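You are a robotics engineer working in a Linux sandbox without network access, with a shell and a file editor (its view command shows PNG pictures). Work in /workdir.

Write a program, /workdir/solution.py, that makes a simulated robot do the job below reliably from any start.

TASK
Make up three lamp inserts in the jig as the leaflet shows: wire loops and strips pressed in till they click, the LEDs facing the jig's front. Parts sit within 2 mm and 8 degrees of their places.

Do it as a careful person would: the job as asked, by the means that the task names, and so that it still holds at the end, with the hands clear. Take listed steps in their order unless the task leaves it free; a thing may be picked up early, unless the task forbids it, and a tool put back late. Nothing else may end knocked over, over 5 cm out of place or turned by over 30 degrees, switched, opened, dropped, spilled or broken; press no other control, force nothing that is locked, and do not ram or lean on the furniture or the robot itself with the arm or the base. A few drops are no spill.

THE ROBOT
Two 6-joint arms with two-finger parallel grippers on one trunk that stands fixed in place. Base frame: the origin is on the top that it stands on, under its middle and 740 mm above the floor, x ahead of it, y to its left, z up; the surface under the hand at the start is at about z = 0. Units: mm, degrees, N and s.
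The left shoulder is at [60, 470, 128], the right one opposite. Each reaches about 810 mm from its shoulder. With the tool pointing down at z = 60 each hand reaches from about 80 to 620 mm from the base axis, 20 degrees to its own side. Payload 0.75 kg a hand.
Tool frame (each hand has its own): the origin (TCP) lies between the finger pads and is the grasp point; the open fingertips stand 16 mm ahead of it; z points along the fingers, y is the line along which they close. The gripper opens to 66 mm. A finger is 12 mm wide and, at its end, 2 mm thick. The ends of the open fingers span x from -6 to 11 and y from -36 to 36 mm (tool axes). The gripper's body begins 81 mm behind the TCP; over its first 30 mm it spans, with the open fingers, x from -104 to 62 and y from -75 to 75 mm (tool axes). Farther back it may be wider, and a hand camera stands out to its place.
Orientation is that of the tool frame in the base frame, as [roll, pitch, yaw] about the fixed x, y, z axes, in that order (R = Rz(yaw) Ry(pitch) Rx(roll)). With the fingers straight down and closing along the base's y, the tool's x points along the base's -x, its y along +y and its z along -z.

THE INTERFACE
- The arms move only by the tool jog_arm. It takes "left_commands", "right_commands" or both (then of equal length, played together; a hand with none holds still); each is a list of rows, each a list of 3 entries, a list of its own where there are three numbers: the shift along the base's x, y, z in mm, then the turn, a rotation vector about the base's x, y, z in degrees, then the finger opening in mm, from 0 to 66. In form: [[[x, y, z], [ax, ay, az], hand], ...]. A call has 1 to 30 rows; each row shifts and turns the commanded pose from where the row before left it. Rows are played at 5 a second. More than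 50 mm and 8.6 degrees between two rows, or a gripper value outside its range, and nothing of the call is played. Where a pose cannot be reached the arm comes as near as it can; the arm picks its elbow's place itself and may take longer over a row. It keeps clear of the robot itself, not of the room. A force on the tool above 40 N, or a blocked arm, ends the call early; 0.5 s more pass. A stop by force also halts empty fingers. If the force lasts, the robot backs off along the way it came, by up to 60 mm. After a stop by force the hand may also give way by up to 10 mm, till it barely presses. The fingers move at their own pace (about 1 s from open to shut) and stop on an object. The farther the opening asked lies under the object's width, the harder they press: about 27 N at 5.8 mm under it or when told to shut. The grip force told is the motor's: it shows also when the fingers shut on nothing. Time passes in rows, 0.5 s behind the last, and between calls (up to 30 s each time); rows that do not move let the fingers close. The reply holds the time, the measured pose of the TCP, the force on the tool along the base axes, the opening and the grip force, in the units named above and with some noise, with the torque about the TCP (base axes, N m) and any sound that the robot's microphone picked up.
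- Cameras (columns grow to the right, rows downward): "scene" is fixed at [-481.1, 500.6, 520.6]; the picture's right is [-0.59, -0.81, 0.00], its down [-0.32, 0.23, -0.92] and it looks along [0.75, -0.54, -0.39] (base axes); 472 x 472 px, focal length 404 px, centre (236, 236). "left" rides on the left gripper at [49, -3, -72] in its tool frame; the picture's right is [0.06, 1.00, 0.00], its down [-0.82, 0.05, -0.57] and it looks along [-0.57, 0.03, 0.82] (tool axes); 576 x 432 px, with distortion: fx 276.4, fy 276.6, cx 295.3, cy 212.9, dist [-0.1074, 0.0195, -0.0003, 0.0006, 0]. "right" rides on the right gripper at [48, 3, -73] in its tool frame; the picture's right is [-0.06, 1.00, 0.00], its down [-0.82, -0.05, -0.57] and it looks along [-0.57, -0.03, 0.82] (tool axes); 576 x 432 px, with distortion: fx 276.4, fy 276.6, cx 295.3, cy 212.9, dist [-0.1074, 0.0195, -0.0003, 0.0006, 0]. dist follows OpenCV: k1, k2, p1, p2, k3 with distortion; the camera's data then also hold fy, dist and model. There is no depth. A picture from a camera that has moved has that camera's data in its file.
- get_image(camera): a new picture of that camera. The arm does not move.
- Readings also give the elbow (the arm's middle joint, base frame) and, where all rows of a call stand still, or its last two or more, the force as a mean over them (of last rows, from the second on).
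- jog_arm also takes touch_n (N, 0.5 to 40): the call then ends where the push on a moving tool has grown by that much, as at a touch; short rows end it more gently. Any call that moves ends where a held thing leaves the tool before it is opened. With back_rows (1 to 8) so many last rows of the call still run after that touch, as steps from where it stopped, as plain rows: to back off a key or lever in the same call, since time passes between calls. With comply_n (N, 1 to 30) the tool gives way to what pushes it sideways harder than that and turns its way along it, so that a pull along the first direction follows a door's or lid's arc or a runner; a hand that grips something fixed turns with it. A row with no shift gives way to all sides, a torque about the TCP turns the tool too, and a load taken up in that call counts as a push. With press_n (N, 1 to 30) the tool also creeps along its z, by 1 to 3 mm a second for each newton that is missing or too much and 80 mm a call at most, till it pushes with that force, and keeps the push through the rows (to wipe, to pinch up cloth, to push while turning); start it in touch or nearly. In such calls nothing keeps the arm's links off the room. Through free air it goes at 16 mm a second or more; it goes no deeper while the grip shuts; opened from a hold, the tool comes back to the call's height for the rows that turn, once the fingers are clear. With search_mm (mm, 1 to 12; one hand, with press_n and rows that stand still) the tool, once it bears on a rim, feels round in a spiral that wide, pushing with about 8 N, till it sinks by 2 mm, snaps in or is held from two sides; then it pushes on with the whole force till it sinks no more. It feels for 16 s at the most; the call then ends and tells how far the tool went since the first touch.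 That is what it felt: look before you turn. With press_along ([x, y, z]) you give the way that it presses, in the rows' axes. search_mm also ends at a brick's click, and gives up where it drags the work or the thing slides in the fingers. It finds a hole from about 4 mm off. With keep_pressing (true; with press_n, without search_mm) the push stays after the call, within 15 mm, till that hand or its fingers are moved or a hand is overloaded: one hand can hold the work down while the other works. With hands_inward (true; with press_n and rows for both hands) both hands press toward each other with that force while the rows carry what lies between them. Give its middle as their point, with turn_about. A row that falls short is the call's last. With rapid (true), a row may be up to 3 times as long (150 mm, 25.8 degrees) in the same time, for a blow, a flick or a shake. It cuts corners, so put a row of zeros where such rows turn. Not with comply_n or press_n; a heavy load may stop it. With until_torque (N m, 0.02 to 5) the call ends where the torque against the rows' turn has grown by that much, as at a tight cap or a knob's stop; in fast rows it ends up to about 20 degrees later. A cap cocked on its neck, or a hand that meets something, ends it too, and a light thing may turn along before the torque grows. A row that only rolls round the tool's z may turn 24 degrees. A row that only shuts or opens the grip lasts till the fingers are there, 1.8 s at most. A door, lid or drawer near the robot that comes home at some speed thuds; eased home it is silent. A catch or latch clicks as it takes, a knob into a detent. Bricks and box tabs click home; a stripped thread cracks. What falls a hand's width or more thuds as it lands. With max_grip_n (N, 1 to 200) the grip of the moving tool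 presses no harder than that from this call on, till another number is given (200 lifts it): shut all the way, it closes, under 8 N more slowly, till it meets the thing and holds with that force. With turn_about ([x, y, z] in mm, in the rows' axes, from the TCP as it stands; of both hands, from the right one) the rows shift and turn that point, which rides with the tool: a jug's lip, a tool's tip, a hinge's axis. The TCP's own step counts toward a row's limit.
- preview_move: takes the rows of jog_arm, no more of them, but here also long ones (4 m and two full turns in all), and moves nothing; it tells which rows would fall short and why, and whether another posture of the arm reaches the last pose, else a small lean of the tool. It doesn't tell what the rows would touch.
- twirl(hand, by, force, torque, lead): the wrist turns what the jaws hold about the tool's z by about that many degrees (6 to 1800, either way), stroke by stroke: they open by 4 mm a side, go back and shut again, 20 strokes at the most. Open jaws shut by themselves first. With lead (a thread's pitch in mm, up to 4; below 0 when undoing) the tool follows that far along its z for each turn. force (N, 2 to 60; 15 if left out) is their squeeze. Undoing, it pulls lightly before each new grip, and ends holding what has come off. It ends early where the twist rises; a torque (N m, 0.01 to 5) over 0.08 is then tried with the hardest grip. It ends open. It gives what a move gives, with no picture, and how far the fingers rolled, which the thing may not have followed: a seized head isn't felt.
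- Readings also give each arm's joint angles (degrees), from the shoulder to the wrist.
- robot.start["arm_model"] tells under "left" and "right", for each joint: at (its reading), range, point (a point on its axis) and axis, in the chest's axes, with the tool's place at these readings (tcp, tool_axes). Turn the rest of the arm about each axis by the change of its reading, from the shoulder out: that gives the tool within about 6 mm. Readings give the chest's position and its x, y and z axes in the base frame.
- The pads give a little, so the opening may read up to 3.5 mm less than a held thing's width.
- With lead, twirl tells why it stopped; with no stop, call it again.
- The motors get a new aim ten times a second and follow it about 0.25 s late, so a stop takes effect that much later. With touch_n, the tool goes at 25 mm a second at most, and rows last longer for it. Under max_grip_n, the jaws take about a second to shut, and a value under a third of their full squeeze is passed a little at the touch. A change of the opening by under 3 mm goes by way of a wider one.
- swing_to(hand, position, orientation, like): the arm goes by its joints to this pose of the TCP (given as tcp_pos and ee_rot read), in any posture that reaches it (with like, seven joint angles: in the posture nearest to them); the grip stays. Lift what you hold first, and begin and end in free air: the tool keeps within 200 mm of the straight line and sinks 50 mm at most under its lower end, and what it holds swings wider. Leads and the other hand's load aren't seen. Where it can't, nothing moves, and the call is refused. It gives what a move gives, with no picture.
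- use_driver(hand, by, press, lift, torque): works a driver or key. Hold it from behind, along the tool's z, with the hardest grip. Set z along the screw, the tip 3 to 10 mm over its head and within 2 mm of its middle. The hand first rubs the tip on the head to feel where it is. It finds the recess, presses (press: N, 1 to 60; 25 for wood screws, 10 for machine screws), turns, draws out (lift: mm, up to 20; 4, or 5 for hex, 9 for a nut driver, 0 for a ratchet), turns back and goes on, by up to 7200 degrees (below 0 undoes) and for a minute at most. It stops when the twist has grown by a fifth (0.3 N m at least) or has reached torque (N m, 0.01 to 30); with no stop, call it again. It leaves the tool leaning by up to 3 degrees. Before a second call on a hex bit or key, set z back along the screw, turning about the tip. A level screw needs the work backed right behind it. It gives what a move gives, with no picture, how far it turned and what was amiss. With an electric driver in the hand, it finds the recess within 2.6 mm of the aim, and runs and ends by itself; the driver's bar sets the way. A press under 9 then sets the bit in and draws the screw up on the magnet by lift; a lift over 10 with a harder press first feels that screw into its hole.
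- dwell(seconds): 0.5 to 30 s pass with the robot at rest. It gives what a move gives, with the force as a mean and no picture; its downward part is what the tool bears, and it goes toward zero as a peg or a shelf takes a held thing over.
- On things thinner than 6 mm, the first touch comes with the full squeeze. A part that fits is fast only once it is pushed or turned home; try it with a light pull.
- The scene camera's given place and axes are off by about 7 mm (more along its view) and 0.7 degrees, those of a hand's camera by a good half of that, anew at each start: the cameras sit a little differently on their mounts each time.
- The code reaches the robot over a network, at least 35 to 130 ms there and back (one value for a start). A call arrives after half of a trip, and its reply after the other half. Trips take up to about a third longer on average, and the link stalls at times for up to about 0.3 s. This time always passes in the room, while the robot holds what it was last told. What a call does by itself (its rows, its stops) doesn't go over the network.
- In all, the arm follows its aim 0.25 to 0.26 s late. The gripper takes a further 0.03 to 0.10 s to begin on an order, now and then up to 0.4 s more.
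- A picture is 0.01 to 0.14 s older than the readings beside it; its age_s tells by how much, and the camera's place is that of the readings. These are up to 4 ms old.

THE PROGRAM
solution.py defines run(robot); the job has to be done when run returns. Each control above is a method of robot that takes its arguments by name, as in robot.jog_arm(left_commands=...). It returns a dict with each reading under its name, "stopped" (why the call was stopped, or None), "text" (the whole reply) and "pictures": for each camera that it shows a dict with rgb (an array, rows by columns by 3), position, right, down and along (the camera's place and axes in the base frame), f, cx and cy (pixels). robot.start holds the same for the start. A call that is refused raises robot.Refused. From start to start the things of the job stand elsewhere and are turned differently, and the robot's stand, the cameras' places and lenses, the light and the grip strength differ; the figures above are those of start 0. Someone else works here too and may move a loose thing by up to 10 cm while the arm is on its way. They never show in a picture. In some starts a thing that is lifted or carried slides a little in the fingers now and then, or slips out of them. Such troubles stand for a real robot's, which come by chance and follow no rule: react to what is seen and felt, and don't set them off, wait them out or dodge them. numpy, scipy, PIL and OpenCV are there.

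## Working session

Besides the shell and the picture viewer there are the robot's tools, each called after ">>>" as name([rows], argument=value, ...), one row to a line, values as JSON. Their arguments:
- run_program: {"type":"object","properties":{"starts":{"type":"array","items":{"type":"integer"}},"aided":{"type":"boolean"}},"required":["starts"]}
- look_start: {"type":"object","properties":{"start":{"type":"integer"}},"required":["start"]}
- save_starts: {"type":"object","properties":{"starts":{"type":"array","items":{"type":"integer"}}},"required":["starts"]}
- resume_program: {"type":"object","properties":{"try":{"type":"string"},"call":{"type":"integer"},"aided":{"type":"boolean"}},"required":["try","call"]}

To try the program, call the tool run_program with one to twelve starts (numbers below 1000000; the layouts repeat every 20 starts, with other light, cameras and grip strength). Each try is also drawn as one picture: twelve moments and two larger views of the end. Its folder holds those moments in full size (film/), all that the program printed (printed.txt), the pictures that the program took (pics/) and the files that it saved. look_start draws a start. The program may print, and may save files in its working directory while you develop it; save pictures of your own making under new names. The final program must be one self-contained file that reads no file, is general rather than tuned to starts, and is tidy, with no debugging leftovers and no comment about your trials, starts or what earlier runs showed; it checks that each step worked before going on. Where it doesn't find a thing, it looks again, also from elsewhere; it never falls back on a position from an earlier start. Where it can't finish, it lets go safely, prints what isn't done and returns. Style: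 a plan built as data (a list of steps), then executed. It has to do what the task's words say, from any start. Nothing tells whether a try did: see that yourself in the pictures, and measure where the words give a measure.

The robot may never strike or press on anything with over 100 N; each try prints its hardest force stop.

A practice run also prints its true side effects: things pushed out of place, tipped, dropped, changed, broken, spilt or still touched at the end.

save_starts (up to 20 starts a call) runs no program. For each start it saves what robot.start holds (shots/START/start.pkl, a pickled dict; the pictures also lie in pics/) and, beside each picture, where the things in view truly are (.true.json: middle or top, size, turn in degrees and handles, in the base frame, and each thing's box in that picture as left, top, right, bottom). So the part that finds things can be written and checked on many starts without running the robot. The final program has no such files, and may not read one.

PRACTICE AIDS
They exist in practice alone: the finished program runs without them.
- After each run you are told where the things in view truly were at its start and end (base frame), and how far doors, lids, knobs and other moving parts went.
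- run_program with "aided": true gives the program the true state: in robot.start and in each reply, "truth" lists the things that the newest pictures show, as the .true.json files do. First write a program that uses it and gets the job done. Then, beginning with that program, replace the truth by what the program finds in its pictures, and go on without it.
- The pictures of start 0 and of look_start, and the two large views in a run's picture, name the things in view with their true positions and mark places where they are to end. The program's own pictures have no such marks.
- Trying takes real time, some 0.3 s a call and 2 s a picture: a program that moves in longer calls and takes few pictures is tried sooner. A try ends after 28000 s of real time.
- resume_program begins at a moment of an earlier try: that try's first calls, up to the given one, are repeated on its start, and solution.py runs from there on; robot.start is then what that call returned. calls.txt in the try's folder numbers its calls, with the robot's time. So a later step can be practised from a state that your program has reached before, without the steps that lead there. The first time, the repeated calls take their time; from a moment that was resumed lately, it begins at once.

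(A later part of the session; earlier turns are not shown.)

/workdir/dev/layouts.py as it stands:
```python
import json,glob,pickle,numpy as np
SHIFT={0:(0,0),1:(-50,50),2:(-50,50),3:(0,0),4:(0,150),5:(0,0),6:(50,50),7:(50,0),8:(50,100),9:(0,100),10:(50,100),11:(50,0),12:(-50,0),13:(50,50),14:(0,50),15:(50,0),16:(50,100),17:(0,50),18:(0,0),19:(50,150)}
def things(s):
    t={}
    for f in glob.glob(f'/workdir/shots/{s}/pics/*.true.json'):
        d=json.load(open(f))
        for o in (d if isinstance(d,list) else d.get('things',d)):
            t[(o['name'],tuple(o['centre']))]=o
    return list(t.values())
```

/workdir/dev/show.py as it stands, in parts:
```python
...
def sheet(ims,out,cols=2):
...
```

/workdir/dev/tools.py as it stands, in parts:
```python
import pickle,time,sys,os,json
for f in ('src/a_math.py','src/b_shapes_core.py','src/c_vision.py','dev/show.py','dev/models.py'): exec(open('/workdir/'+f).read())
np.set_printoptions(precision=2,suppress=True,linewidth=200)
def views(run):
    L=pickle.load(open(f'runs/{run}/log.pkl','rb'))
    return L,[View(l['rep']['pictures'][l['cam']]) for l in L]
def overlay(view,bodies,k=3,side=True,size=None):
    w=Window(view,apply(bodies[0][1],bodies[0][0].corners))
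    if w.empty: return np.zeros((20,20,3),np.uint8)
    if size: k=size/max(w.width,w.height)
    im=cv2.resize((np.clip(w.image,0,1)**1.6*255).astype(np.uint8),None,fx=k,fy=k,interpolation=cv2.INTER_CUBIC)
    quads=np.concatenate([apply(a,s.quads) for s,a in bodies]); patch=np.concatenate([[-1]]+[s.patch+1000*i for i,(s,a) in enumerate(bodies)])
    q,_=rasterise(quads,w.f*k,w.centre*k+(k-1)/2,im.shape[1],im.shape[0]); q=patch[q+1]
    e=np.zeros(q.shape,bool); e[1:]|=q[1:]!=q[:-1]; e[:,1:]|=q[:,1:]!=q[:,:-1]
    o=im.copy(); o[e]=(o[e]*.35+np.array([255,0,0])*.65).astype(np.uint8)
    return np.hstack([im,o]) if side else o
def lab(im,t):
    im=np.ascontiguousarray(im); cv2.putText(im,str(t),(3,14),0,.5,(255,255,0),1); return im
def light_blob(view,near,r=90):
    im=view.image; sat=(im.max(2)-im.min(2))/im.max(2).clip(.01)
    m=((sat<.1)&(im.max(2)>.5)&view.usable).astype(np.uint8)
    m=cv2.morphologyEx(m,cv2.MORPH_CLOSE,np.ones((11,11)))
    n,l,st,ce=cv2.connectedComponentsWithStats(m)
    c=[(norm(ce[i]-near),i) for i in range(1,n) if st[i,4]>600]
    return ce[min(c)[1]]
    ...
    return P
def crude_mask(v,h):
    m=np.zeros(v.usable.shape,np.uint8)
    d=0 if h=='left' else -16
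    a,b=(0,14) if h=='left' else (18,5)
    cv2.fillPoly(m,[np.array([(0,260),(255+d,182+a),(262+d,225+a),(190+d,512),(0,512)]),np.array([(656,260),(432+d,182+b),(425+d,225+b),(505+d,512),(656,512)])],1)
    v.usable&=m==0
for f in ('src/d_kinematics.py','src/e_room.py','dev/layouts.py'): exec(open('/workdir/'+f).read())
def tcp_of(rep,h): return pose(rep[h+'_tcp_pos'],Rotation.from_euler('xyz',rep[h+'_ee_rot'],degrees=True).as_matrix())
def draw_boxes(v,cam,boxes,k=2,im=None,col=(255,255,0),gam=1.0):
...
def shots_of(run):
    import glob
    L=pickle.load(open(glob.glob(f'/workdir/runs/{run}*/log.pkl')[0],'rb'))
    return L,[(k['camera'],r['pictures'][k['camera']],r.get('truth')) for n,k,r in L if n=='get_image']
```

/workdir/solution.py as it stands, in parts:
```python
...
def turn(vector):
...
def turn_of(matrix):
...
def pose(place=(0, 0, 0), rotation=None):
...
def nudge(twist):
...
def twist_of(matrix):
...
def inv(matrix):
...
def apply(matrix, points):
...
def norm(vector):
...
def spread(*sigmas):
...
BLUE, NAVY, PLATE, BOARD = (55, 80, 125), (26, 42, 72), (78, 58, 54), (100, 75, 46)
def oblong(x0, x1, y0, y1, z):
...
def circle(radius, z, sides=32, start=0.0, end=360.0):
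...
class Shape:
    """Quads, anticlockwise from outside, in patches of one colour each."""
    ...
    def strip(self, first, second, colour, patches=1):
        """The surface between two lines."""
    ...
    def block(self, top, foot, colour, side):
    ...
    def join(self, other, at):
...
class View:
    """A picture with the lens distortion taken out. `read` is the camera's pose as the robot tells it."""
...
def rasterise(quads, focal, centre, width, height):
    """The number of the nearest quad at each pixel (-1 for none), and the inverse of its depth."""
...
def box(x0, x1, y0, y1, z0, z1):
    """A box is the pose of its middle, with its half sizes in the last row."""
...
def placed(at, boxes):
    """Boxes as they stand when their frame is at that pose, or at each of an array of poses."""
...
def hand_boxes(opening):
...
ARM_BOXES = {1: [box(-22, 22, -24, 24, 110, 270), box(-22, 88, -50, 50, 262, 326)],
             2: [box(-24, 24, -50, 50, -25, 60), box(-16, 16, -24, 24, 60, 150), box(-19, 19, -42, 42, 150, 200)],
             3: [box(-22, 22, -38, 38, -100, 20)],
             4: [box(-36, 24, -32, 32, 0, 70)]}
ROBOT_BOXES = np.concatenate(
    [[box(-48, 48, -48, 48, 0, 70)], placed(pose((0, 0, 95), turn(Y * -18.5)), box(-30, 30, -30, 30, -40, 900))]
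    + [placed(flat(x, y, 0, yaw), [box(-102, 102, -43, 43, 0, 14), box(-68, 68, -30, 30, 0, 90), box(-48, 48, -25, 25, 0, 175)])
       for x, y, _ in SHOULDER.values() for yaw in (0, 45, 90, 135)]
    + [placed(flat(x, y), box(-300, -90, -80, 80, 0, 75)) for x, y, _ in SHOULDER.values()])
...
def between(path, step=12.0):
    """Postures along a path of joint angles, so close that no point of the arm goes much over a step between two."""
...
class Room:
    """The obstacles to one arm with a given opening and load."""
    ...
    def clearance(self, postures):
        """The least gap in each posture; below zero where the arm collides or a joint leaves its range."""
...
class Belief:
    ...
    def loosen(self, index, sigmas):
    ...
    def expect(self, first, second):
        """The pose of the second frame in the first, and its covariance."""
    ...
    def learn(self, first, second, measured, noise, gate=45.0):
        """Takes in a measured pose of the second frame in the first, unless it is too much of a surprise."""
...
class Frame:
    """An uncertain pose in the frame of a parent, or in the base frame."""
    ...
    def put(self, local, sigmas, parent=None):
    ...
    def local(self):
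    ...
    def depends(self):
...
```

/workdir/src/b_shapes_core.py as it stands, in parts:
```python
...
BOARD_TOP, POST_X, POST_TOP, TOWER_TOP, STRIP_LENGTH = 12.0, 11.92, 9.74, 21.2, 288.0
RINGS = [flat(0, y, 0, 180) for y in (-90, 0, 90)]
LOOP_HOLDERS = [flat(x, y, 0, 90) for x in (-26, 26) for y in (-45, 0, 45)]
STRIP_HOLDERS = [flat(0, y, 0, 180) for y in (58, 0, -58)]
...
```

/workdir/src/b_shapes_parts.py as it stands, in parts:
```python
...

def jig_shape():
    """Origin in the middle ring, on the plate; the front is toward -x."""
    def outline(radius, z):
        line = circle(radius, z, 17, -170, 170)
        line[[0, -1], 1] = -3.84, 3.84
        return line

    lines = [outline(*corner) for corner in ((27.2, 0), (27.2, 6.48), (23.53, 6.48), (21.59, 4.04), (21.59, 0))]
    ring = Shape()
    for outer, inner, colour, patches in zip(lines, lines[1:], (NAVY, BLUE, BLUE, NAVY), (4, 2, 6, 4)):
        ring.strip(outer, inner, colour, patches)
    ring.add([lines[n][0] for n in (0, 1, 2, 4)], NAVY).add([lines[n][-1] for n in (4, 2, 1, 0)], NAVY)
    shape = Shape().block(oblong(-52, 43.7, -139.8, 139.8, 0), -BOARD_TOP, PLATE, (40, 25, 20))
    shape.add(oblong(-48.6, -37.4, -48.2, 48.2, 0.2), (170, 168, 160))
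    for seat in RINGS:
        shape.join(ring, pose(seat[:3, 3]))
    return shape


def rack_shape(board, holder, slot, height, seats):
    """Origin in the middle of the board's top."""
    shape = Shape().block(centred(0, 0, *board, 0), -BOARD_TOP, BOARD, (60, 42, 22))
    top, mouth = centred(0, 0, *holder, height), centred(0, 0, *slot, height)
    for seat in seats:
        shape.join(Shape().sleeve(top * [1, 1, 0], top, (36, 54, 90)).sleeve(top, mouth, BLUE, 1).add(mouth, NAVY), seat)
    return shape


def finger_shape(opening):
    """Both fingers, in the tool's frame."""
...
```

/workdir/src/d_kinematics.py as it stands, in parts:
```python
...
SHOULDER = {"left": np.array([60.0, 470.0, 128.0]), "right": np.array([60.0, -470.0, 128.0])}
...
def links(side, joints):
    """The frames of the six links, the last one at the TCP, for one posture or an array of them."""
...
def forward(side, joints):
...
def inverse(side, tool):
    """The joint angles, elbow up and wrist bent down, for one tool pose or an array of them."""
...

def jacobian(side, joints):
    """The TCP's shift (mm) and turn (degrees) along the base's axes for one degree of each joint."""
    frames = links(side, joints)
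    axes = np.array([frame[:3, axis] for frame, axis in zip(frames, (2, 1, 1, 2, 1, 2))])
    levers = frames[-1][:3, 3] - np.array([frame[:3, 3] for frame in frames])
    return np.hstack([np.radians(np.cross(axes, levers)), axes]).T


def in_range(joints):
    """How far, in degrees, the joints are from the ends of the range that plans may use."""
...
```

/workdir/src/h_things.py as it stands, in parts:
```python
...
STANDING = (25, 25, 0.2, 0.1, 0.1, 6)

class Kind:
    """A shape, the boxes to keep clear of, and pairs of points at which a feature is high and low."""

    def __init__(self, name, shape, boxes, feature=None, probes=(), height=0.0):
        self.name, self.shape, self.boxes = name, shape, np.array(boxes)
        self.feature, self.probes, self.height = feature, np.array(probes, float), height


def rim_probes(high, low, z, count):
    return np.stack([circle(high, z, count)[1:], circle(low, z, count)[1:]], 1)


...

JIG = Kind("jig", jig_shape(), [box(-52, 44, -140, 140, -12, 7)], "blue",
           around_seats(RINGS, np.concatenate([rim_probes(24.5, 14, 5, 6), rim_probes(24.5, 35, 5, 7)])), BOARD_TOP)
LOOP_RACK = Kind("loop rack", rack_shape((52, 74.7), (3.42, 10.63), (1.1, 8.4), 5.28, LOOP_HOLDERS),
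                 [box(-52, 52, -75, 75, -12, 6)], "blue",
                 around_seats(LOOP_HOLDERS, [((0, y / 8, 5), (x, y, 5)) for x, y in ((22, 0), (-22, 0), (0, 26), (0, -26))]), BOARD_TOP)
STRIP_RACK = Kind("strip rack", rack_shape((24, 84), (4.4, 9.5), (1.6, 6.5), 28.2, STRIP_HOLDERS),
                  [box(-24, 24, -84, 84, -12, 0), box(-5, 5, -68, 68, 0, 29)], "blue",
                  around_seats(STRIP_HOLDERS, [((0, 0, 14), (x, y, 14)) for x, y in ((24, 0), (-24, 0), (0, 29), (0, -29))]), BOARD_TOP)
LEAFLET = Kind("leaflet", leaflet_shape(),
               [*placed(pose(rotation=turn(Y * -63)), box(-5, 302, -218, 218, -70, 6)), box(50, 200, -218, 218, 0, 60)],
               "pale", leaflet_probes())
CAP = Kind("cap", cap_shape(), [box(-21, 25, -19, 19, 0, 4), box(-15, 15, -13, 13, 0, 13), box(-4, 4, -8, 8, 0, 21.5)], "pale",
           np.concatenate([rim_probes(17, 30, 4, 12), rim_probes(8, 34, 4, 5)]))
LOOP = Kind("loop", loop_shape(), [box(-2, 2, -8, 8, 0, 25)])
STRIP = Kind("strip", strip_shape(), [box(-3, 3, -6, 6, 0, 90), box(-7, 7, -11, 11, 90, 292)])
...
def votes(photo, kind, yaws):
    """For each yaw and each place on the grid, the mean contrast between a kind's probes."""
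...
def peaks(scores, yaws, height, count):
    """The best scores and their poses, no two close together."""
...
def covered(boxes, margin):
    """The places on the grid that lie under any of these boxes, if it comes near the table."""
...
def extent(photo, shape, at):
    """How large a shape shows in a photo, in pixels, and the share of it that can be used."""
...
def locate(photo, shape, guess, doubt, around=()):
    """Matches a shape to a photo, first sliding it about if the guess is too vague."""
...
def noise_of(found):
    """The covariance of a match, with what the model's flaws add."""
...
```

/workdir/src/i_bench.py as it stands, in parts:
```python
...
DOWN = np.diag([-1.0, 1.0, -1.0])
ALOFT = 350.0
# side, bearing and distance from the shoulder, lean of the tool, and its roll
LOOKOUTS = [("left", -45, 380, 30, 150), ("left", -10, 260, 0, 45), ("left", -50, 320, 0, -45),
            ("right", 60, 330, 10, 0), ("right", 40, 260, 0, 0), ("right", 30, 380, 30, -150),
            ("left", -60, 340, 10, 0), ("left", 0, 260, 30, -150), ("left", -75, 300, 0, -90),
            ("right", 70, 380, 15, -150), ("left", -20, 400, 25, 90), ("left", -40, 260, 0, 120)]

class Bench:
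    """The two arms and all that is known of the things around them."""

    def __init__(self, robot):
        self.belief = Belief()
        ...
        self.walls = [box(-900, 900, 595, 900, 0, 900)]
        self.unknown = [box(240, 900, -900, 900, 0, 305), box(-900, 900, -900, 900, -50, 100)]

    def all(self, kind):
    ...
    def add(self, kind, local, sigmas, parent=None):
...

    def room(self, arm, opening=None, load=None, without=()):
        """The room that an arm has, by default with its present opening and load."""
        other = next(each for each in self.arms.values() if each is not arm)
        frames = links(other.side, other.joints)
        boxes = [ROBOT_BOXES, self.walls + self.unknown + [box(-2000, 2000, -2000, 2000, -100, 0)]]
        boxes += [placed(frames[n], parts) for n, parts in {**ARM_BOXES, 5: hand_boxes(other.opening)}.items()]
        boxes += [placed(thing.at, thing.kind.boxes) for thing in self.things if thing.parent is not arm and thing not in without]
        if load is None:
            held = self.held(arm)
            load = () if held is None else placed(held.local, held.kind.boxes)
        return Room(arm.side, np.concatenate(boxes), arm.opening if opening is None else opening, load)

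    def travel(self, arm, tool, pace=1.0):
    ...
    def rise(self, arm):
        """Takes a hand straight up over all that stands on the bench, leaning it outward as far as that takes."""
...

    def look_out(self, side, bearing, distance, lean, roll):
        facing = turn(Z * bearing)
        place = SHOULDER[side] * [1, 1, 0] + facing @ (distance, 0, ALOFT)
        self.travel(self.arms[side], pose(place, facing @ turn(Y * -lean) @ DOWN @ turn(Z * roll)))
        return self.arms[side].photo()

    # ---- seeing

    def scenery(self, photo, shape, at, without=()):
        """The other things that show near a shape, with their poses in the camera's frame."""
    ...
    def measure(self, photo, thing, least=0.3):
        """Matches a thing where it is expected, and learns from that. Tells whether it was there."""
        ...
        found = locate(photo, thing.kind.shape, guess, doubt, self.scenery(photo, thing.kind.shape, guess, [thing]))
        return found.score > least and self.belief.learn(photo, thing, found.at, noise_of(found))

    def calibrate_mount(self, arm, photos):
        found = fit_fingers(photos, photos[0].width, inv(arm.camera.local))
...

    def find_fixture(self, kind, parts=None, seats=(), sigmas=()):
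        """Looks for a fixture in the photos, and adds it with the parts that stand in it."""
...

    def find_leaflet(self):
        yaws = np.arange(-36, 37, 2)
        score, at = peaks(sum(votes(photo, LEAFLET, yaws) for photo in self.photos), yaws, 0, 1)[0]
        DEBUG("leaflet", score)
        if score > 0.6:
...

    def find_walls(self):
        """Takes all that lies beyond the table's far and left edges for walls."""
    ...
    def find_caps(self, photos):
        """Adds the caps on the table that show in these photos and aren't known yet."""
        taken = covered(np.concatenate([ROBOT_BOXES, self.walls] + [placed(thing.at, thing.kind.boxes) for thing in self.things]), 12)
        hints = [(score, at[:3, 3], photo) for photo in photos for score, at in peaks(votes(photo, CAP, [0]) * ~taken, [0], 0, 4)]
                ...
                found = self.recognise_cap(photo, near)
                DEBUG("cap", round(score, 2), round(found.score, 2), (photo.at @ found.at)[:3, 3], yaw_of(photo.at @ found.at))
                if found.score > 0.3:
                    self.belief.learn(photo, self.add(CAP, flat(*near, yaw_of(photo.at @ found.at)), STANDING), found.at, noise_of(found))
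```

```bash
cd /workdir; python3 - <<'E'
import re
def sub(f,a,b):
    t=open(f).read(); assert t.count(a)==1,(f,a,t.count(a)); open(f,'w').write(t.replace(a,b))
sub('src/d_kinematics.py','''def jacobian(side, joints):
    """The TCP's shift (mm) and turn (degrees) along the base's axes for one degree of each joint."""''','''def jacobian(side, joints, point=(0, 0, 0)):
    """The shift (mm) and turn (degrees) of a point of the tool, along the base's axes, for one degree of each joint."""''')
sub('src/d_kinematics.py','levers = frames[-1][:3, 3] - np','levers = apply(frames[-1], point) - np')
t=open('src/b_shapes_parts.py').read()
a=t.index('def jig_shape'); b=t.index('def rack_shape')
t=t[:a]+'''def ring_shape():
    """Origin in the middle, on the plate; the gap is toward x."""
    def outline(radius, z):
        line = circle(radius, z, 17, 10, 350)
        line[[0, -1], 1] = 3.84, -3.84
        return line

    lines = [outline(*corner) for corner in ((27.2, 0), (27.2, 6.48), (23.53, 6.48), (21.59, 4.04), (21.59, 0))]
    ring = Shape()
    for outer, inner, colour, patches in zip(lines, lines[1:], (NAVY, BLUE, BLUE, NAVY), (4, 2, 6, 4)):
        ring.strip(outer, inner, colour, patches)
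    return ring.add([lines[n][0] for n in (0, 1, 2, 4)], NAVY).add([lines[n][-1] for n in (4, 2, 1, 0)], NAVY)


def plate_shape():
    """The jig without its rings. Origin in the middle one, on the plate; the front is toward -x."""
    shape = Shape().block(oblong(-52, 43.7, -139.8, 139.8, 0), -BOARD_TOP, PLATE, (40, 25, 20))
    return shape.add(oblong(-48.6, -37.4, -48.2, 48.2, 0.2), (170, 168, 160))


'''+t[b:]
open('src/b_shapes_parts.py','w').write(t)
E
cat > src/g_arm.py <<'E'


# ---------------------------------------------------------------- moving an arm

PLAY = np.array([0.18, 0.42, 0.42, 0.1, 0.17, 0.15])
STIFFNESS = np.array([0.75, 4.6, 3.96, 0.175, 0.65, 0.18])
WIDE, TIP = 66.0, np.array([3.65, 0.0, 16.0])
# tolerances for the place (mm) and the turn (degrees) of a point of the tool, along the base's axes
FINE, FAIR, ROUGH = np.array([(0.3, 0.3, 0.8, 1.2, 1.2, 0.8), (0.7, 0.7, 0.8, 1.5, 1.5, 1.2), (1.5, 1.5, 2.0, 2.5, 2.5, 2.0)])
JOINT_SETS = np.array(list(itertools.product((0, 1), repeat=6)))[1:]


class Trouble(Exception):
    """A step didn't go as it should."""


def tool_in(reply, side):
    return pose(reply[side + "_tcp_pos"], Rotation.from_euler("xyz", reply[side + "_ee_rot"], degrees=True).as_matrix())


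class Posture:
    """An arm at one moment. `read` holds the joint angles that the motors tell, `joints` those taken for true."""

    def __init__(self, belief, side, depends, read):
        self.belief, self.side, self.depends = belief, side, depends
        self.note(read)

    def note(self, read):
        self.read, self.levers = read, jacobian(self.side, read)[2]

    def offsets(self, levers):
        constant, sag = self.belief.mean[self.depends].reshape(2, 6)
        return constant + sag * levers

    def as_read(self, joints):
        return joints - self.offsets(jacobian(self.side, joints)[2])

    @property
    def joints(self):
        return self.read + self.offsets(self.levers)

    @property
    def at(self):
        return forward(self.side, self.joints)


class Arm(Posture):
    """One arm. Friction makes each joint trail its aim by up to PLAY degrees; `slack` is how far it trails now."""

    def __init__(self, robot, belief, side):
        tool = tool_in(robot.start, side)
        super().__init__(belief, side, belief.add([1.2] * 6 + [0, 0.03, 0.04, 0.08, 0.08, 0]), inverse(side, tool))
        self.robot, self.opening, self.slack, self.heard = robot, WIDE, np.zeros(6), []
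        self.take(robot.start)
        self.aim = self.last_look = self.read
        self.camera = Frame(belief, inv(tool) @ View(robot.start["pictures"][side]).read, (3, 3, 3, 0.4, 0.4, 0.4), self)

    def take(self, reply):
        self.reply = reply
        self.note(inverse(self.side, tool_in(reply, self.side)))
        self.width, self.squeeze = reply[self.side + "_gripper_width"], reply[self.side + "_finger_force"]

    def anchor(self):
        """Makes the commanded pose a known one: that at which the arm stands."""
        side, told = self.side, self.reply
        self.aim = self.read
        self.take(self.robot.swing_to(hand=side, position=list(told[side + "_tcp_pos"]),
                                      orientation=list(told[side + "_ee_rot"]), like=list(told[side + "_joint angles"])))

    def send(self, aims, **options):
        """Plays one row for each of these joint aims."""
        for first in range(0, len(aims), 30):
            part, before = np.array([self.aim, *aims[first:first + 30]]), self.read
            tools = forward(self.side, part)
            rows = [[(b[:3, 3] - a[:3, 3]).tolist(), turn_of(b[:3, :3] @ a[:3, :3].T).tolist(), float(self.opening)]
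                    for a, b in zip(tools, tools[1:])]
            self.take(self.robot.jog_arm(**{self.side + "_commands": rows}, **options))
            self.heard += [line for line in self.reply["text"].lower().splitlines() if "sound" in line]
            if self.reply["stopped"]:
                self.aim, self.slack = self.read, np.zeros(6)
                raise Trouble(f"the {self.side} arm was stopped: {self.reply['stopped']}")
            seen = np.clip(self.slack + part[-1] - part[0] - (self.read - before), -PLAY, PLAY)
            for step in np.diff(part, axis=0):
                self.slack = np.clip(self.slack + step, -PLAY, PLAY)
            self.slack = np.where(np.abs(part - part[0]).max(0) < PLAY / 2, seen, self.slack)
            self.aim = part[-1]

    def follow(self, path, pace=1.0):
        """Goes along a path of true joint angles that begins where the arm is, starting and ending gently."""
        path = between(path, 3.0)
        shift = np.linspace(self.aim - self.slack - path[0],
                            self.aim - self.slack - self.read + self.as_read(path[-1]) - path[-1], len(path))
        slack, aims = self.slack, [self.aim]
        for step, target in zip(np.diff(path, axis=0), (path + shift)[1:]):
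            slack = np.clip(slack + 6 * step, -PLAY, PLAY)
            aims.append(target + slack)
        tools = forward(self.side, np.array(aims))
        shifts = np.linalg.norm(np.diff(tools[:, :3, 3], axis=0), axis=1)
        turns = np.linalg.norm(np.diff(tools[:, :3, :3], axis=0), axis=(1, 2)) * np.degrees(1) / np.sqrt(2)
        gone = np.r_[0, np.cumsum(np.maximum(shifts / 44, turns / 8) / pace + 1e-9)]
        speeds = np.ones(0)
        while speeds.sum() < gone[-1]:
            count = np.arange(1, len(speeds) + 2)
            speeds = np.minimum(1, 0.35 * np.minimum(count, count[::-1]))
        marks = np.r_[np.cumsum(speeds) * gone[-1] / speeds.sum(), gone[-1]]
        self.send(np.stack([np.interp(marks, gone, angles) for angles in np.transpose(aims)], 1))

    def glide(self, tool, pace=0.4):
        """Goes straight to a pose of the tool."""
        here = self.at
        shift, spin = tool[:3, 3] - here[:3, 3], turn_of(tool[:3, :3] @ here[:3, :3].T)
        tools = [pose(here[:3, 3] + shift * share, turn(spin * share) @ here[:3, :3]) for share in np.linspace(0, 1, 9)]
        path = inverse(self.side, np.array(tools))
        if in_range(path).min() < -4 or np.abs(np.diff(path, axis=0)).max() > 25:
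            raise Trouble(f"the {self.side} arm can't go straight on")
        self.follow(path, pace)

    def error(self, tool, point):
        here = self.at
        return np.r_[apply(tool, point) - apply(here, point), turn_of(tool[:3, :3] @ here[:3, :3].T)]

    def step(self, tool, point, tolerance):
        """One short move toward a pose. A joint that would have to reverse, which is unsure, stays still if it may."""
        effect = jacobian(self.side, self.joints, point) / tolerance[:, None]
        wanted, effects = self.error(tool, point) / tolerance, effect * JOINT_SETS[:, None]
        steps = np.linalg.solve(effects.transpose(0, 2, 1) @ effects + 0.05 * np.eye(6), (wanted @ effects)[..., None])[..., 0]
        taken_up = (np.sign(steps) * PLAY - self.slack) * JOINT_SETS
        unsure = (0.25 * np.abs(taken_up) + 0.03) * JOINT_SETS * np.linalg.norm(effect, axis=0)
        best = np.argmin(np.square(steps @ effect.T - wanted).sum(1) + 0.4 * np.square(unsure).sum(1))
        before = self.read
        self.send([self.aim + taken_up[best] + steps[best] * share for share in (0.5, 1, 1)])
        DEBUG(2, "    step", wanted * tolerance, "dq", steps[best], "up", taken_up[best], "got", self.read - before)

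    def settle(self, tool, point, tolerance, tries=8):
        """Brings a point of the tool to where it is in that pose. Tells how many tolerances it is still off."""
        while (off := np.abs(self.error(tool, point) / tolerance).max()) > 1 and tries:
            self.step(tool, point, tolerance)
            tries -= 1
        DEBUG(2, "   settled", self.error(tool, point), tries)
        return off

    def bearing(self, force, point):
        """How far the aims must lead the joints for a point of the tool to push with that force."""
        return np.degrees(force @ jacobian(self.side, self.joints, point)[:3]) / 1000 / STIFFNESS

    def set_opening(self, opening, **options):
        self.opening = opening
        self.send([self.aim], **options)

    def photo(self):
        return Photo(self, self.robot.get_image(camera=self.side)["pictures"][self.side])


class Photo(View):
    """A view from the camera of an arm at rest. Its pose follows what is learnt about the arm later on."""

    def __init__(self, arm, shot):
        super().__init__(shot)
        self.arm, self.width, self.inside = arm, arm.width, self.usable
        self.posture, self.depends = Posture(arm.belief, arm.side, arm.depends, arm.read), arm.camera.depends
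        self.hide_fingers()

    @property
    def at(self):
        return self.posture.at @ self.arm.camera.local

    def hide_fingers(self):
        quads = apply(inv(self.arm.camera.local), finger_shape(self.width).quads)
        fingers = rasterise(quads, self.f, self.centre, *self.size)[0] >= 0
        self.usable = self.inside & (cv2.dilate(fingers.astype(np.uint8), np.ones((3, 3), np.uint8)) == 0)

    @cached_property
    def features(self):
        """Maps of how much bluer than the table a pixel is, and whether it is pale or of the table's colour."""
        logs = np.log(np.maximum(cv2.GaussianBlur(self.image, (0, 0), 1.0), 0.02))
        sample = logs[::4, ::4][self.usable[::4, ::4]]
        tint = sample[:, 2] - sample[:, 0]
        red, green, blue = np.moveaxis(logs - np.median(sample[tint <= np.percentile(tint, 25)], 0), -1, 0)
        tint = blue - red

        def ramp(values, none, full):
            return np.clip((values - none) / (full - none), 0, 1)

        maps = {"blue": ramp(tint, 0, 0.6), "wood": ramp(tint, 0.18, 0.1) * ramp(red, -0.6, -0.45),
                "pale": ramp(tint, 0.08, 0.24) * ramp(green - (red + blue) / 2, -0.13, -0.07) * ramp(blue, 0.05, 0.3)}
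        return {name: np.where(self.usable, values, np.nan).astype(np.float32) for name, values in maps.items()}
E
python3 - <<'E'
def sub(f,a,b):
    t=open(f).read(); assert t.count(a)==1,(f,a,t.count(a)); open(f,'w').write(t.replace(a,b))
f='/workdir/src/h_things.py'
t=open(f).read()
a=t.index('class Kind'); b=t.index('def rim_probes')
t=t[:a]+'''class Kind:
    """A shape, the boxes to keep clear of, and pairs of points at which a feature is high and low."""

    def __init__(self, name, shape, boxes, feature=None, probes=(), height=0.0):
        self.name, self.shape, self.boxes = name, shape, np.reshape(boxes, (-1, 4, 4))
        self.feature, self.probes, self.height = feature, np.array(probes, float), height


'''+t[b:]
t=t.replace('''JIG = Kind("jig", jig_shape(), [''','''RING = Kind("ring", ring_shape(), [])
JIG = Kind("jig", plate_shape(), [''')
open(f,'w').write(t)
f='/workdir/src/i_bench.py'
t=open(f).read()
a=t.index('    def find_fixture'); b=t.index('    def find_leaflet')
t=t[:a]+'''    def find_fixture(self, kind, parts, seats, sigmas):
        """Looks for a fixture in the photos, and adds it with the parts that stand in it."""
        yaws, whole = np.arange(-40, 41, 4), Shape().join(kind.shape, np.eye(4))
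        for seat in seats if parts is RING else ():
            whole.join(parts.shape, seat)

        def seek(photo, guess, doubt):
            return locate(photo, whole, guess, doubt, [(parts.shape, guess @ seat) for seat in seats if parts is not RING])

        hints = [(score, at, photo) for photo in self.photos for score, at in peaks(votes(photo, kind, yaws), yaws, kind.height, 2)]
        tried = [(score, seek(photo, inv(photo.at) @ at, spread(4, 4, 8, 1.2, 1.2, 2)), at, photo)
                 for score, at, photo in sorted(hints, key=lambda hint: -hint[0])[:4]]
        score, found, at, photo = max(tried, key=lambda each: each[0] * each[1].score)
        DEBUG(1, kind.name, [(round(t[0], 2), round(t[1].score, 2), t[2][:2, 3]) for t in tried])
        if score < 0.2 or found.score < 0.25:
            return
        fixture = self.add(kind, at, STANDING)
        for seat in seats:
            self.add(parts, seat, sigmas, fixture)
        self.belief.learn(photo, fixture, found.at, noise_of(found))
        for other in self.photos:
            if other is not photo and extent(other, whole, inv(other.at) @ fixture.at)[1] > 0.55:
                found = seek(other, *self.belief.expect(other, fixture))
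                if found.score > 0.3:
                    self.belief.learn(other, fixture, found.at, noise_of(found))

'''+t[b:]
t=t.replace('DEBUG("leaflet"','DEBUG(1, "leaflet"').replace('DEBUG("cap"','DEBUG(1, "cap"')
t=t.replace('''                if found.score > 0.3:
                    self.belief.learn(photo, self.add(CAP''','''                if found.score > 0.68:
                    self.belief.learn(photo, self.add(CAP''')
t=t.replace('''        return found.score > least and self.belief.learn(photo, thing, found.at, noise_of(found))
''','''        good = found.score > least and self.belief.learn(photo, thing, found.at, noise_of(found))
        DEBUG(3, "measure", photo, thing, guess, doubt, found, good)
        return good

    def look(self, arm, *things):
        """Takes a photo and measures these things in it. Tells for each whether it was there."""
        self.photo = arm.photo()
        self.belief.loosen(arm.depends[:6], 0.03 + 0.02 * np.sqrt(np.abs(arm.read - arm.last_look)))
        arm.last_look = arm.read
        return [self.measure(self.photo, thing) for thing in things]
''')
t=t.replace('''        return self.arms[side].photo()
''','''        return self.arms[side].photo()

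    def park(self, arm):
        self.travel(arm, aloft(arm.side, *RESTS[arm.side]))
''')
t=t.replace('''    def look_out(self, side, bearing, distance, lean, roll):
        facing = turn(Z * bearing)
        place = SHOULDER[side] * [1, 1, 0] + facing @ (distance, 0, ALOFT)
        self.travel(self.arms[side], pose(place, facing @ turn(Y * -lean) @ DOWN @ turn(Z * roll)))
''','''    def look_out(self, side, *lookout):
        self.travel(self.arms[side], aloft(side, *lookout))
''')
t=t.replace('''

class Bench:''','''RESTS = {"left": (-10, 260, 0, 0), "right": (15, 260, 0, 0)}


def aloft(side, bearing, distance, lean, roll):
    facing = turn(Z * bearing)
    return pose(SHOULDER[side] * [1, 1, 0] + facing @ (distance, 0, ALOFT), facing @ turn(Y * -lean) @ DOWN @ turn(Z * roll))


class Bench:''')
t=t.replace('''    def room(self, arm, opening=None, load=None, without=()):
        """The room that an arm has, by default with its present opening and load."""
        other = next(each for each in self.arms.values() if each is not arm)
        frames = links(other.side, other.joints)
        boxes = [ROBOT_BOXES, self.walls + self.unknown + [box(-2000, 2000, -2000, 2000, -100, 0)]]
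        boxes += [placed(frames[n], parts) for n, parts in {**ARM_BOXES, 5: hand_boxes(other.opening)}.items()]
        boxes += [placed(thing.at, thing.kind.boxes) for thing in self.things if thing.parent is not arm and thing not in without]
        if load is None:
            held = self.held(arm)
            load = () if held is None else placed(held.local, held.kind.boxes)
        return Room(arm.side, np.concatenate(boxes), arm.opening if opening is None else opening, load)
''','''    def other(self, arm):
        return next(each for each in self.arms.values() if each is not arm)

    def obstacles(self, without=()):
        """The boxes of all that stands still."""
        boxes = [placed(thing.at, thing.kind.boxes) for thing in self.things if thing not in without]
        return np.concatenate([ROBOT_BOXES, self.walls + self.unknown, *boxes])

    def room(self, arm):
        other, held = self.other(arm), self.held(arm)
        frames = links(other.side, other.joints)
        boxes = [placed(frames[n], parts) for n, parts in {**ARM_BOXES, 5: hand_boxes(other.opening)}.items()]
        load = placed(held.local, held.kind.boxes) if held else ()
        return Room(arm.side, np.concatenate([self.obstacles([held]), [TABLE], *boxes]), arm.opening, load)
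''')
t=t.replace('ALOFT = 350.0\n','ALOFT, TABLE = 350.0, box(-2000, 2000, -2000, 2000, -100, 0)\n')
t=t.replace('''covered(np.concatenate([ROBOT_BOXES, self.walls] + [placed(thing.at, thing.kind.boxes) for thing in self.things]), 12)''','covered(self.obstacles(), 12)')
t=t.replace('''self.unknown = [box(240, 900, -900, 900, 0, 305), box(-900, 900, -900, 900, -50, 100)]''','''self.unknown = [box(240, 900, -900, 900, 30, 305), box(-900, 900, -900, 900, 30, 100)]''')
t+='''
    def survey(self):
        """Looks over the bench from one lookout after another, until all that the job needs is found."""
        for arm in self.arms.values():
            arm.anchor()
        for arm in self.arms.values():
            self.rise(arm)
        for lookout in LOOKOUTS[:6]:
            self.photos.append(self.look_out(*lookout))
        for arm in self.arms.values():
            self.calibrate_mount(arm, [photo for photo in self.photos if photo.arm is arm])
        fresh = self.photos
        for lookout in [*LOOKOUTS[6:], None]:
            for fixture in FIXTURES:
                if not self.all(fixture[0]):
                    self.find_fixture(*fixture)
            if not self.all(LEAFLET):
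                self.find_leaflet()
            self.find_walls()
            self.find_caps(fresh)
            if lookout is None or len(self.all(CAP)) == 3 and all(self.all(kind) for kind in (JIG, LOOP_RACK, STRIP_RACK, LEAFLET)):
                break
            fresh = [self.look_out(*lookout)]
            self.photos = self.photos + fresh
        missing = [kind.name for kind in (JIG, LOOP_RACK, STRIP_RACK, LEAFLET) if not self.all(kind)]
        if missing:
            raise Trouble("not found: " + ", ".join(missing))
        self.unknown = list(placed(self.all(LOOP_RACK)[0].at, NEXT_WORKPLACE))
'''
t=t.replace('''RESTS = {''','''# each fixture, what stands in it, where, and how loosely
FIXTURES = [(JIG, RING, RINGS, (0.2, 0.2, 0.1, 0.1, 0.1, 0.3)), (LOOP_RACK, LOOP, LOOP_HOLDERS, (0.6, 0.6, 0.1, 1.5, 3, 2)),
            (STRIP_RACK, STRIP, STRIP_HOLDERS, (0.4, 0.4, 0.1, 0.8, 0.8, 2))]
NEXT_WORKPLACE = [box(-90, 400, -700, -190, 0, 110), box(110, 400, -700, -230, 0, 280)]
RESTS = {''')
open(f,'w').write(t)
E
cat > src/j_grasps.py <<'E'


# ---------------------------------------------------------------- choosing a hand and a grasp

STANDOFF = 55.0


class Grasp:
    """A pose of the tool in a part's frame, with the middle of the fingers' ends at `tip`.

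    The tool leans about the line along which it closes; a positive lean puts its camera beneath.
    """

    def __init__(self, yaw, lean, tip, width, cost):
        self.tool = pose(tip, turn(Z * yaw) @ turn(Y * -lean) @ DOWN) @ pose(-TIP)
        self.lean, self.width, self.cost = lean, width, cost


class Handling:
    """How a part is held and put in. It meets its holder `mouth` mm above its seat, and is pressed with up to `push` N."""

    def __init__(self, grasps, lift, mouth, push, clicks):
        self.grasps, self.lift, self.mouth, self.push, self.clicks = grasps, lift, mouth, push, clicks


def dip(lean):
    return 5 * abs(np.sin(np.radians(lean)))


HANDLING = {
    CAP: Handling([Grasp(yaw, lean, Z * (low + dip(lean)), width, ((lean - 5) / 25) ** 2 + cost)
                   for yaws, low, width, cost in (((90, 270), 14.2, 6.36, 0.2), ((0, 180), 6.0, 25.5, 0.0))
                   for yaw in yaws for lean in range(-30, 61, 10)], 30, 6.5, 4, False),
    LOOP: Handling([Grasp(yaw, lean, Z * 17.4, 1.9, ((lean - 15) / 20) ** 2)
                    for yaw in (90, 270) for lean in range(-30, 51, 5)], 30, 5.0, 24, True),
    STRIP: Handling([Grasp(yaw, lean, turn(Z * yaw) @ (2.5, 0, height), 1.8, ((lean - 64) / 15) ** 2 + ((height - 50) / 20) ** 2)
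                     for yaw in (90, 270) for lean in range(60, 91, 4) for height in range(45, 100, 8)], 45, 14.0, 24, True)}


def backed(tool, distance):
    return tool @ pose(-Z * distance)


def effort(bench, arm, kind, at, without):
    """How awkward each of a kind's grasps is for an arm, with the part at that pose; infinite where it won't do."""
    handling = HANDLING[kind]
    tools = at @ np.array([grasp.tool for grasp in handling.grasps])
    joints = inverse(arm.side, np.array([tools, pose(Z * handling.lift) @ tools, backed(tools, STANDOFF)]))
    margin = np.where(np.ptp(joints, axis=0).max(1) < 50, in_range(joints).min(0), -1)
    near = [thing for thing in bench.things if thing.kind is not LEAFLET and norm((thing.at - at)[:2, 3]) < 30]
    obstacles = np.concatenate([bench.obstacles([*without, *near]), [pose(-Z * 6) @ TABLE]])
    gap = np.full(len(tools), -1.0)
    for width in {grasp.width for grasp in handling.grasps}:
        these = (margin > 0) & np.array([grasp.width == width for grasp in handling.grasps])
        gap[these] = Room(arm.side, obstacles, width + 14).clearance(joints[:, these]).reshape(3, -1).min(0)
    cost = np.square(np.maximum(0, 14 - margin) / 7) + np.square(np.maximum(0, 16 - gap) / 5)
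    return np.where(gap > 3, cost, np.inf)


def choose(bench, parts, goals):
    """The least awkward way to take one of these parts to one of these poses: its cost, arm, part, grasp and goal."""
    kind, options = parts[0].kind, []
    grasps = HANDLING[kind].grasps
    for arm in bench.arms.values():
        setting = [effort(bench, arm, kind, goal, []) for goal in goals]
        for part in parts:
            taking = effort(bench, arm, kind, part.at, [part]) + [grasp.cost for grasp in grasps]
            options += [((taking + cost).min(), arm, part, grasps[(taking + cost).argmin()], goal) for cost, goal in zip(setting, goals)]
    return min(options, key=lambda option: option[0])
E
cat > src/k_work.py <<'E'


# ---------------------------------------------------------------- taking a part and putting it in

IN_HAND = (0.15, 0.6, 0.6, 1.5, 1.0, 1.0)
SEATED = (0.4, 0.4, 0.5, 1.0, 1.0, 2.0)


def pick_up(bench, arm, part, grasp):
    arm.set_opening(grasp.width + 14)
    bench.travel(arm, backed(part.at @ grasp.tool, STANDOFF))
    for distance in (20, 9):
        if not bench.look(arm, part)[0]:
            raise Trouble(f"the {part.kind.name} isn't where it was")
        arm.glide(backed(part.at @ grasp.tool, distance), 0.25)
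    arm.settle(backed(part.at @ grasp.tool, 6), TIP, FAIR)
    arm.settle(part.at @ grasp.tool, TIP, FAIR, 5)
    before = inv(arm.at) @ part.at
    arm.set_opening(0)
    DEBUG(1, "shut", arm.width, arm.squeeze, twist_of(grasp.tool @ before), twist_of(grasp.tool @ inv(arm.at) @ part.at))
    off = twist_of(grasp.tool @ before)
    part.put(inv(grasp.tool) @ nudge(off * ((0, 1, 1, 1, 0, 0) if grasp.width < 20 else (1, 0, 1, 0, 1, 0))), IN_HAND, arm)
    arm.glide(pose(Z * HANDLING[part.kind].lift) @ arm.at, 0.2)
    bench.look(arm, part)


def put_in(bench, arm, part, grasp, holder, seat):
    handling = HANDLING[part.kind]

    def over(height):
        return holder.at @ seat @ pose(Z * (handling.mouth + height)) @ inv(part.local)

    bench.travel(arm, over(35))
    for height in (14, 4):
        bench.look(arm, part, holder)
        arm.glide(over(height), 0.2)
        arm.settle(over(height), part.local[:3, 3], ROUGH if height > 5 else FAIR)
    bench.look(arm, part, holder)
    point = part.local[:3, 3]
    arm.settle(over(2.5), point, FINE)
    droop = arm.aim - arm.slack - arm.read
    for height in np.arange(0.5, -handling.mouth - 1, -2.0):
        arm.step(over(height), point, FINE)
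    DEBUG(1, "down", arm.error(over(-handling.mouth), point), arm.heard, arm.reply[arm.side + "_ft_force"])
    bench.look(arm, part, holder)
    base, arm.heard = arm.aim, []
    for force in np.arange(4, handling.push + 1, 4):
        aim = base + arm.bearing(-Z * force, point)
        arm.send([(arm.aim + aim) / 2, aim, aim])
        DEBUG(1, "press", force, arm.error(over(-handling.mouth), point), arm.heard, arm.reply[arm.side + "_ft_force"])
        if arm.heard:
            break
    arm.send(np.linspace(arm.aim, arm.read + droop, 5)[1:])
    arm.slack = np.zeros(6)
    arm.set_opening(grasp.width + 6)
    part.put(seat, SEATED, holder)
    arm.glide(backed(arm.at, 35), 0.2)
    bench.look(arm, holder, part)
    DEBUG(1, "seated", twist_of(inv(seat) @ part.local))


def fit(bench, kind, holder, seat):
    parts = [part for part in bench.all(kind) if part.parent is None or part.parent.kind in (LOOP_RACK, STRIP_RACK)]
    cost, arm, part, grasp, _ = choose(bench, parts, [holder.at @ seat])
    DEBUG(1, "chosen", kind.name, cost, arm.side, part.at[:3, 3], grasp.lean, grasp.width, grasp.tool[:3, 3])
    if np.isinf(cost):
        raise Trouble("no way")
    bench.park(bench.other(arm))
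    pick_up(bench, arm, part, grasp)
    put_in(bench, arm, part, grasp, holder, seat)


def fit_cap(bench, ring):
    fit(bench, CAP, bench.all(RING)[ring], np.eye(4))


def cap_in(bench, ring):
    return next(cap for cap in bench.all(CAP) if cap.parent is bench.all(RING)[ring])


def fit_loop(bench, ring, side):
    fit(bench, LOOP, cap_in(bench, ring), pose((side * POST_X, 0, POST_TOP - 5)))


def fit_strip(bench, ring):
    fit(bench, STRIP, cap_in(bench, ring), pose((0, 0, TOWER_TOP - 14)))


PLAN = ([(Bench.survey,)] + [(fit_cap, ring) for ring in (0, 1, 2)]
        + [(fit_loop, ring, side) for ring in (2, 1, 0) for side in (-1, 1)] + [(fit_strip, ring) for ring in (0, 1, 2)])
E
cat > dev/harness.py <<'E'


import pickle, time, traceback, os, sys, io
np.set_printoptions(precision=2, suppress=True, linewidth=220)
NOTES, MEASURES, REC = [], [], None
def DEBUG(level, *what):
    call = REC.count if REC else 0
    if level == 3:
        _, photo, thing, guess, doubt, found, good = what
        MEASURES.append((call, thing.kind.name, guess, found.at, found.score, good, doubt, photo.arm.camera.local, photo.width,
                         [(t.kind.name, inv(photo.at) @ t.at) for t in BENCH.things if t is not thing and t.kind is not LEAFLET]))
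        what = ('  see', thing.kind.name, good, round(found.score, 2), 'inn', twist_of(inv(guess) @ found.at), 'prior', np.sqrt(np.diag(doubt)), 'noise', np.sqrt(np.diag(noise_of(found))))
    line = f'[{call}] ' + ' '.join(f'{w:.2f}' if isinstance(w, float) else str(w) for w in what)
    NOTES.append(line)
    if level <= LOUD: print(line)
class Recorder:
    def __init__(s, robot, count=0):
        s._r = robot; s.start = robot.start; s.Refused = robot.Refused; s.log = {count: ('start', {}, robot.start)}; s.t0 = time.time(); s.count = count
    def __getattr__(s, name):
        def call(**k):
            r = getattr(s._r, name)(**k); s.count += 1; s.log[s.count] = (name, k, r); return r
        return call
def named():
    return {id(v): k for k, v in globals().items() if isinstance(v, (Kind, Recorder)) or isinstance(v, type) and v.__module__ == Kind.__module__}
def save_state(path, state):
    names = named()
    class P(pickle.Pickler):
        def persistent_id(s, o):
            if isinstance(o, Photo): return 'NOTHING'
            return names.get(id(o))
        def reducer_override(s, o):
            if id(type(o)) in names: return object.__new__, (type(o),), o.__dict__
            return NotImplemented
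    with open(path, 'wb') as f: P(f).dump(state)
NOTHING = None
def load_state(path):
    class U(pickle.Unpickler):
        def persistent_load(s, k): return globals()[k]
    return U(open(path, 'rb')).load()
def run(robot):
    global REC, BENCH
    REC = Recorder(robot); first = 0
    try:
        if RESUME:
            BENCH, first, REC.count = load_state(RESUME); REC.log = {}
        else: BENCH = Bench(REC)
        for n in range(first, min(LAST, len(PLAN))):
            DEBUG(0, '==', n, PLAN[n][0].__name__, PLAN[n][1:], 'wall', round(time.time() - REC.t0))
            PLAN[n][0](BENCH, *PLAN[n][1:])
            save_state(f'state{n + 1}.pkl', (BENCH, n + 1, REC.count))
    except Exception: DEBUG(0, traceback.format_exc())
    pickle.dump((REC.log, MEASURES), open('log.pkl', 'wb')); open('notes.txt', 'w').write('\n'.join(NOTES))
    print('calls', REC.count, 'pics', sum(n == 'get_image' for n, _, _ in REC.log.values()), 'wall', round(time.time() - REC.t0), 'cpu', round(time.process_time()))
E
cat > dev/build.sh <<'E'
#!/bin/bash
# build.sh LAST LOUD [RESUME]
cd /workdir; { cat src/*.py; echo; echo "LAST, LOUD, RESUME = ${1:-99}, ${2:-0}, '${3}'"; cat dev/harness.py; } > solution.py; python3 -m py_compile solution.py
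E
chmod +x dev/build.sh
cat > dev/lib.py <<'E'
import pickle,time,sys,os,json,glob
for f in sorted(glob.glob('/workdir/src/*.py')): exec(compile(open(f).read(),f,'exec'))
LAST,LOUD,RESUME=99,1,''
for f in ('dev/show.py','dev/layouts.py','dev/harness.py'): exec(open('/workdir/'+f).read())
t=open('/workdir/dev/tools.py').read()
exec(t[t.index('def overlay'):t.index('def light_blob')]); exec(t[t.index('def calibrate'):t.index('def crude_mask')]); exec(t[t.index('def tcp_of'):])
KINDS={v.name:v for v in list(globals().values()) if isinstance(v,Kind)}
def folder(run): return glob.glob(f'/workdir/runs/{run}*')[0]
def logs(run): return pickle.load(open(folder(run)+'/log.pkl','rb'))
def view_of(L,call):
    n,k,r=L[call]; return View(r['pictures'][k['camera']])
E
cat > dev/seen.py <<'E'
# seen.py RUN FIRST LAST [kind] : overlays of the measurements between two calls
exec(open('/workdir/dev/lib.py').read())
L,M=logs(sys.argv[1]); ims=[]
for m in M:
    if int(sys.argv[2])<=m[0]<=int(sys.argv[3]) and (len(sys.argv)<5 or m[1] in sys.argv[4].split(',')):
        ims.append(lab(overlay(view_of(L,m[0]),[(KINDS[m[1]].shape,m[3])],size=230),f'{m[0]} {m[1]} {m[4]:.2f} {m[5]}'))
sheet(ims,'/workdir/view/a.png',3)
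E
cat > /tmp/a.py <<'E'
exec(open('dev/lib.py').read())
class Fake:
    def __init__(s,L): s.start=L[0][2]
for run in sys.argv[1:]:
    L,S=shots_of(run); t0=time.time(); print('==',run)
    b=BENCH=Bench(Fake(L)); P=[]
    for n,k,r in L[1:]:
        if n=='get_image': b.arms[k['camera']].take(prev); P.append(Photo(b.arms[k['camera']],r['pictures'][k['camera']]))
        else: prev=r
    b.photos=[P[i] for i in (1,2,3,5,6,7)]
    for a in b.arms.values(): b.calibrate_mount(a,[p for p in b.photos if p.arm is a])
    for f in FIXTURES: b.find_fixture(*f)
    b.find_leaflet(); b.find_walls(); b.find_caps(b.photos); b.unknown = list(placed(b.all(LOOP_RACK)[0].at, NEXT_WORKPLACE))
    save_state(f'/tmp/s_{run}.pkl',b); b=load_state(f'/tmp/s_{run}.pkl'); t0=time.time()
    for ring in b.all(RING):
        for cap in b.all(CAP):
            c=choose(b,[cap],[ring.at]); print(ring.at[:2,3],cap.at[:2,3],round(c[0],1),c[1].side,c[3].lean,c[3].width)
        c=choose(b,b.all(LOOP),[ring.at@pose((-POST_X,0,5))]); print('loop',round(c[0],1),c[1].side,c[3].lean)
        c=choose(b,b.all(STRIP),[ring.at@pose((0,0,7))]); print('strip',round(c[0],1),c[1].side,c[3].lean,c[3].tool[2,3])
    print(time.time()-t0)
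E
OMP_NUM_THREADS=1 python3 /tmp/a.py 008_start0 008_start19
```

```text
== 008_start0
[0] jig [(0.42, 0.66, array([268.,   4.])), (0.29, 0.31, array([268., -88.])), (0.28, 0.1, array([252., -40.])), (0.26, 0.67, array([228.,  44.]))]
[0] loop rack [(0.76, 0.59, array([ 256., -276.])), (0.7, 0.64, array([ 260., -280.])), (0.55, 0.5, array([ 256., -232.])), (0.49, 0.57, array([ 260., -236.]))]
[0] strip rack [(0.9, 0.41, array([360., 276.])), (0.84, 0.65, array([360., 276.])), (0.81, 0.48, array([364., 280.])), (0.63, 0.28, array([356., 332.]))]
[0] leaflet 2.80
[0] cap 0.96 0.90 [188.28 201.4   -0.56] -20.27
[0] cap 0.88 0.85 [234.53 387.77  -0.56] -172.05
[0] cap 0.83 0.88 [90.18  7.12  0.32] 23.05
[263.69 -91.84] [188.5  201.43] 0.3 left 10 6.36
[263.69 -91.84] [234.61 387.89] 0.3 left 10 6.36
[263.69 -91.84] [90.09  7.  ] 3.2 right -30 6.36
loop 0.0 right 15
strip 6.1 left 60 56.16099272381321
[264.55  -1.84] [188.5  201.43] 0.0 left 0 25.5
[264.55  -1.84] [234.61 387.89] 0.0 left 0 25.5
[264.55  -1.84] [90.09  7.  ] 1.0 left -20 25.5
loop 0.0 right 15
strip 6.0 left 60 56.16099272381321
[265.41  88.15] [188.5  201.43] 0.3 left 0 6.36
[265.41  88.15] [234.61 387.89] 0.3 left 0 6.36
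[265.41  88.15] [90.09  7.  ] 5.6 right 30 25.5
loop 0.0 right 15
strip 6.2 left 60 56.16099272381321
0.7871830463409424
== 008_start19
[0] jig [(0.55, 0.77, array([296., 156.])), (0.46, 0.65, array([308., 148.])), (0.42, 0.66, array([308., 144.])), (0.39, 0.23, array([296.,  64.]))]
[0] loop rack [(0.93, 0.55, array([ 320., -124.])), (0.86, 0.71, array([ 312., -120.])), (0.84, 0.55, array([ 312., -124.])), (0.73, 0.55, array([ 320., -124.]))]
[0] strip rack [(0.82, 0.41, array([412., 440.])), (0.73, 0.06, array([324., 204.])), (0.69, 0.08, array([324., 168.])), (0.6, 0.65, array([416., 436.]))]
[0] leaflet 3.22
[0] cap 0.88 0.80 [295.41 373.19   1.3 ] -102.90
[0] cap 0.93 0.86 [180.09 256.45   0.03] 104.51
[0] cap 0.67 0.87 [214.02 421.29  -1.27] -173.11
[319.47  61.54] [295.46 372.89] 0.3 left 10 6.36
[319.47  61.54] [180.14 256.41] 0.3 left 0 6.36
[319.47  61.54] [214.3  421.45] 0.3 left 0 6.36
loop 0.0 right 15
strip inf left 60 56.16099272381321
[319.27 151.54] [295.46 372.89] 0.0 left 0 25.5
[319.27 151.54] [180.14 256.41] 0.0 left 0 25.5
[319.27 151.54] [214.3  421.45] 0.1 left 0 25.5
loop 0.1 left 20
strip inf left 60 56.16099272381321
[319.08 241.54] [295.46 372.89] 0.3 left 10 6.36
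[319.08 241.54] [180.14 256.41] 0.3 left 0 6.36
[319.08 241.54] [214.3  421.45] 0.3 left 0 6.36
loop 0.1 left 20
strip inf left 60 56.16099272381321
0.9966287612915039
```

```bash
cd /workdir; dev/build.sh 4 0
```

```text
(no output)
```

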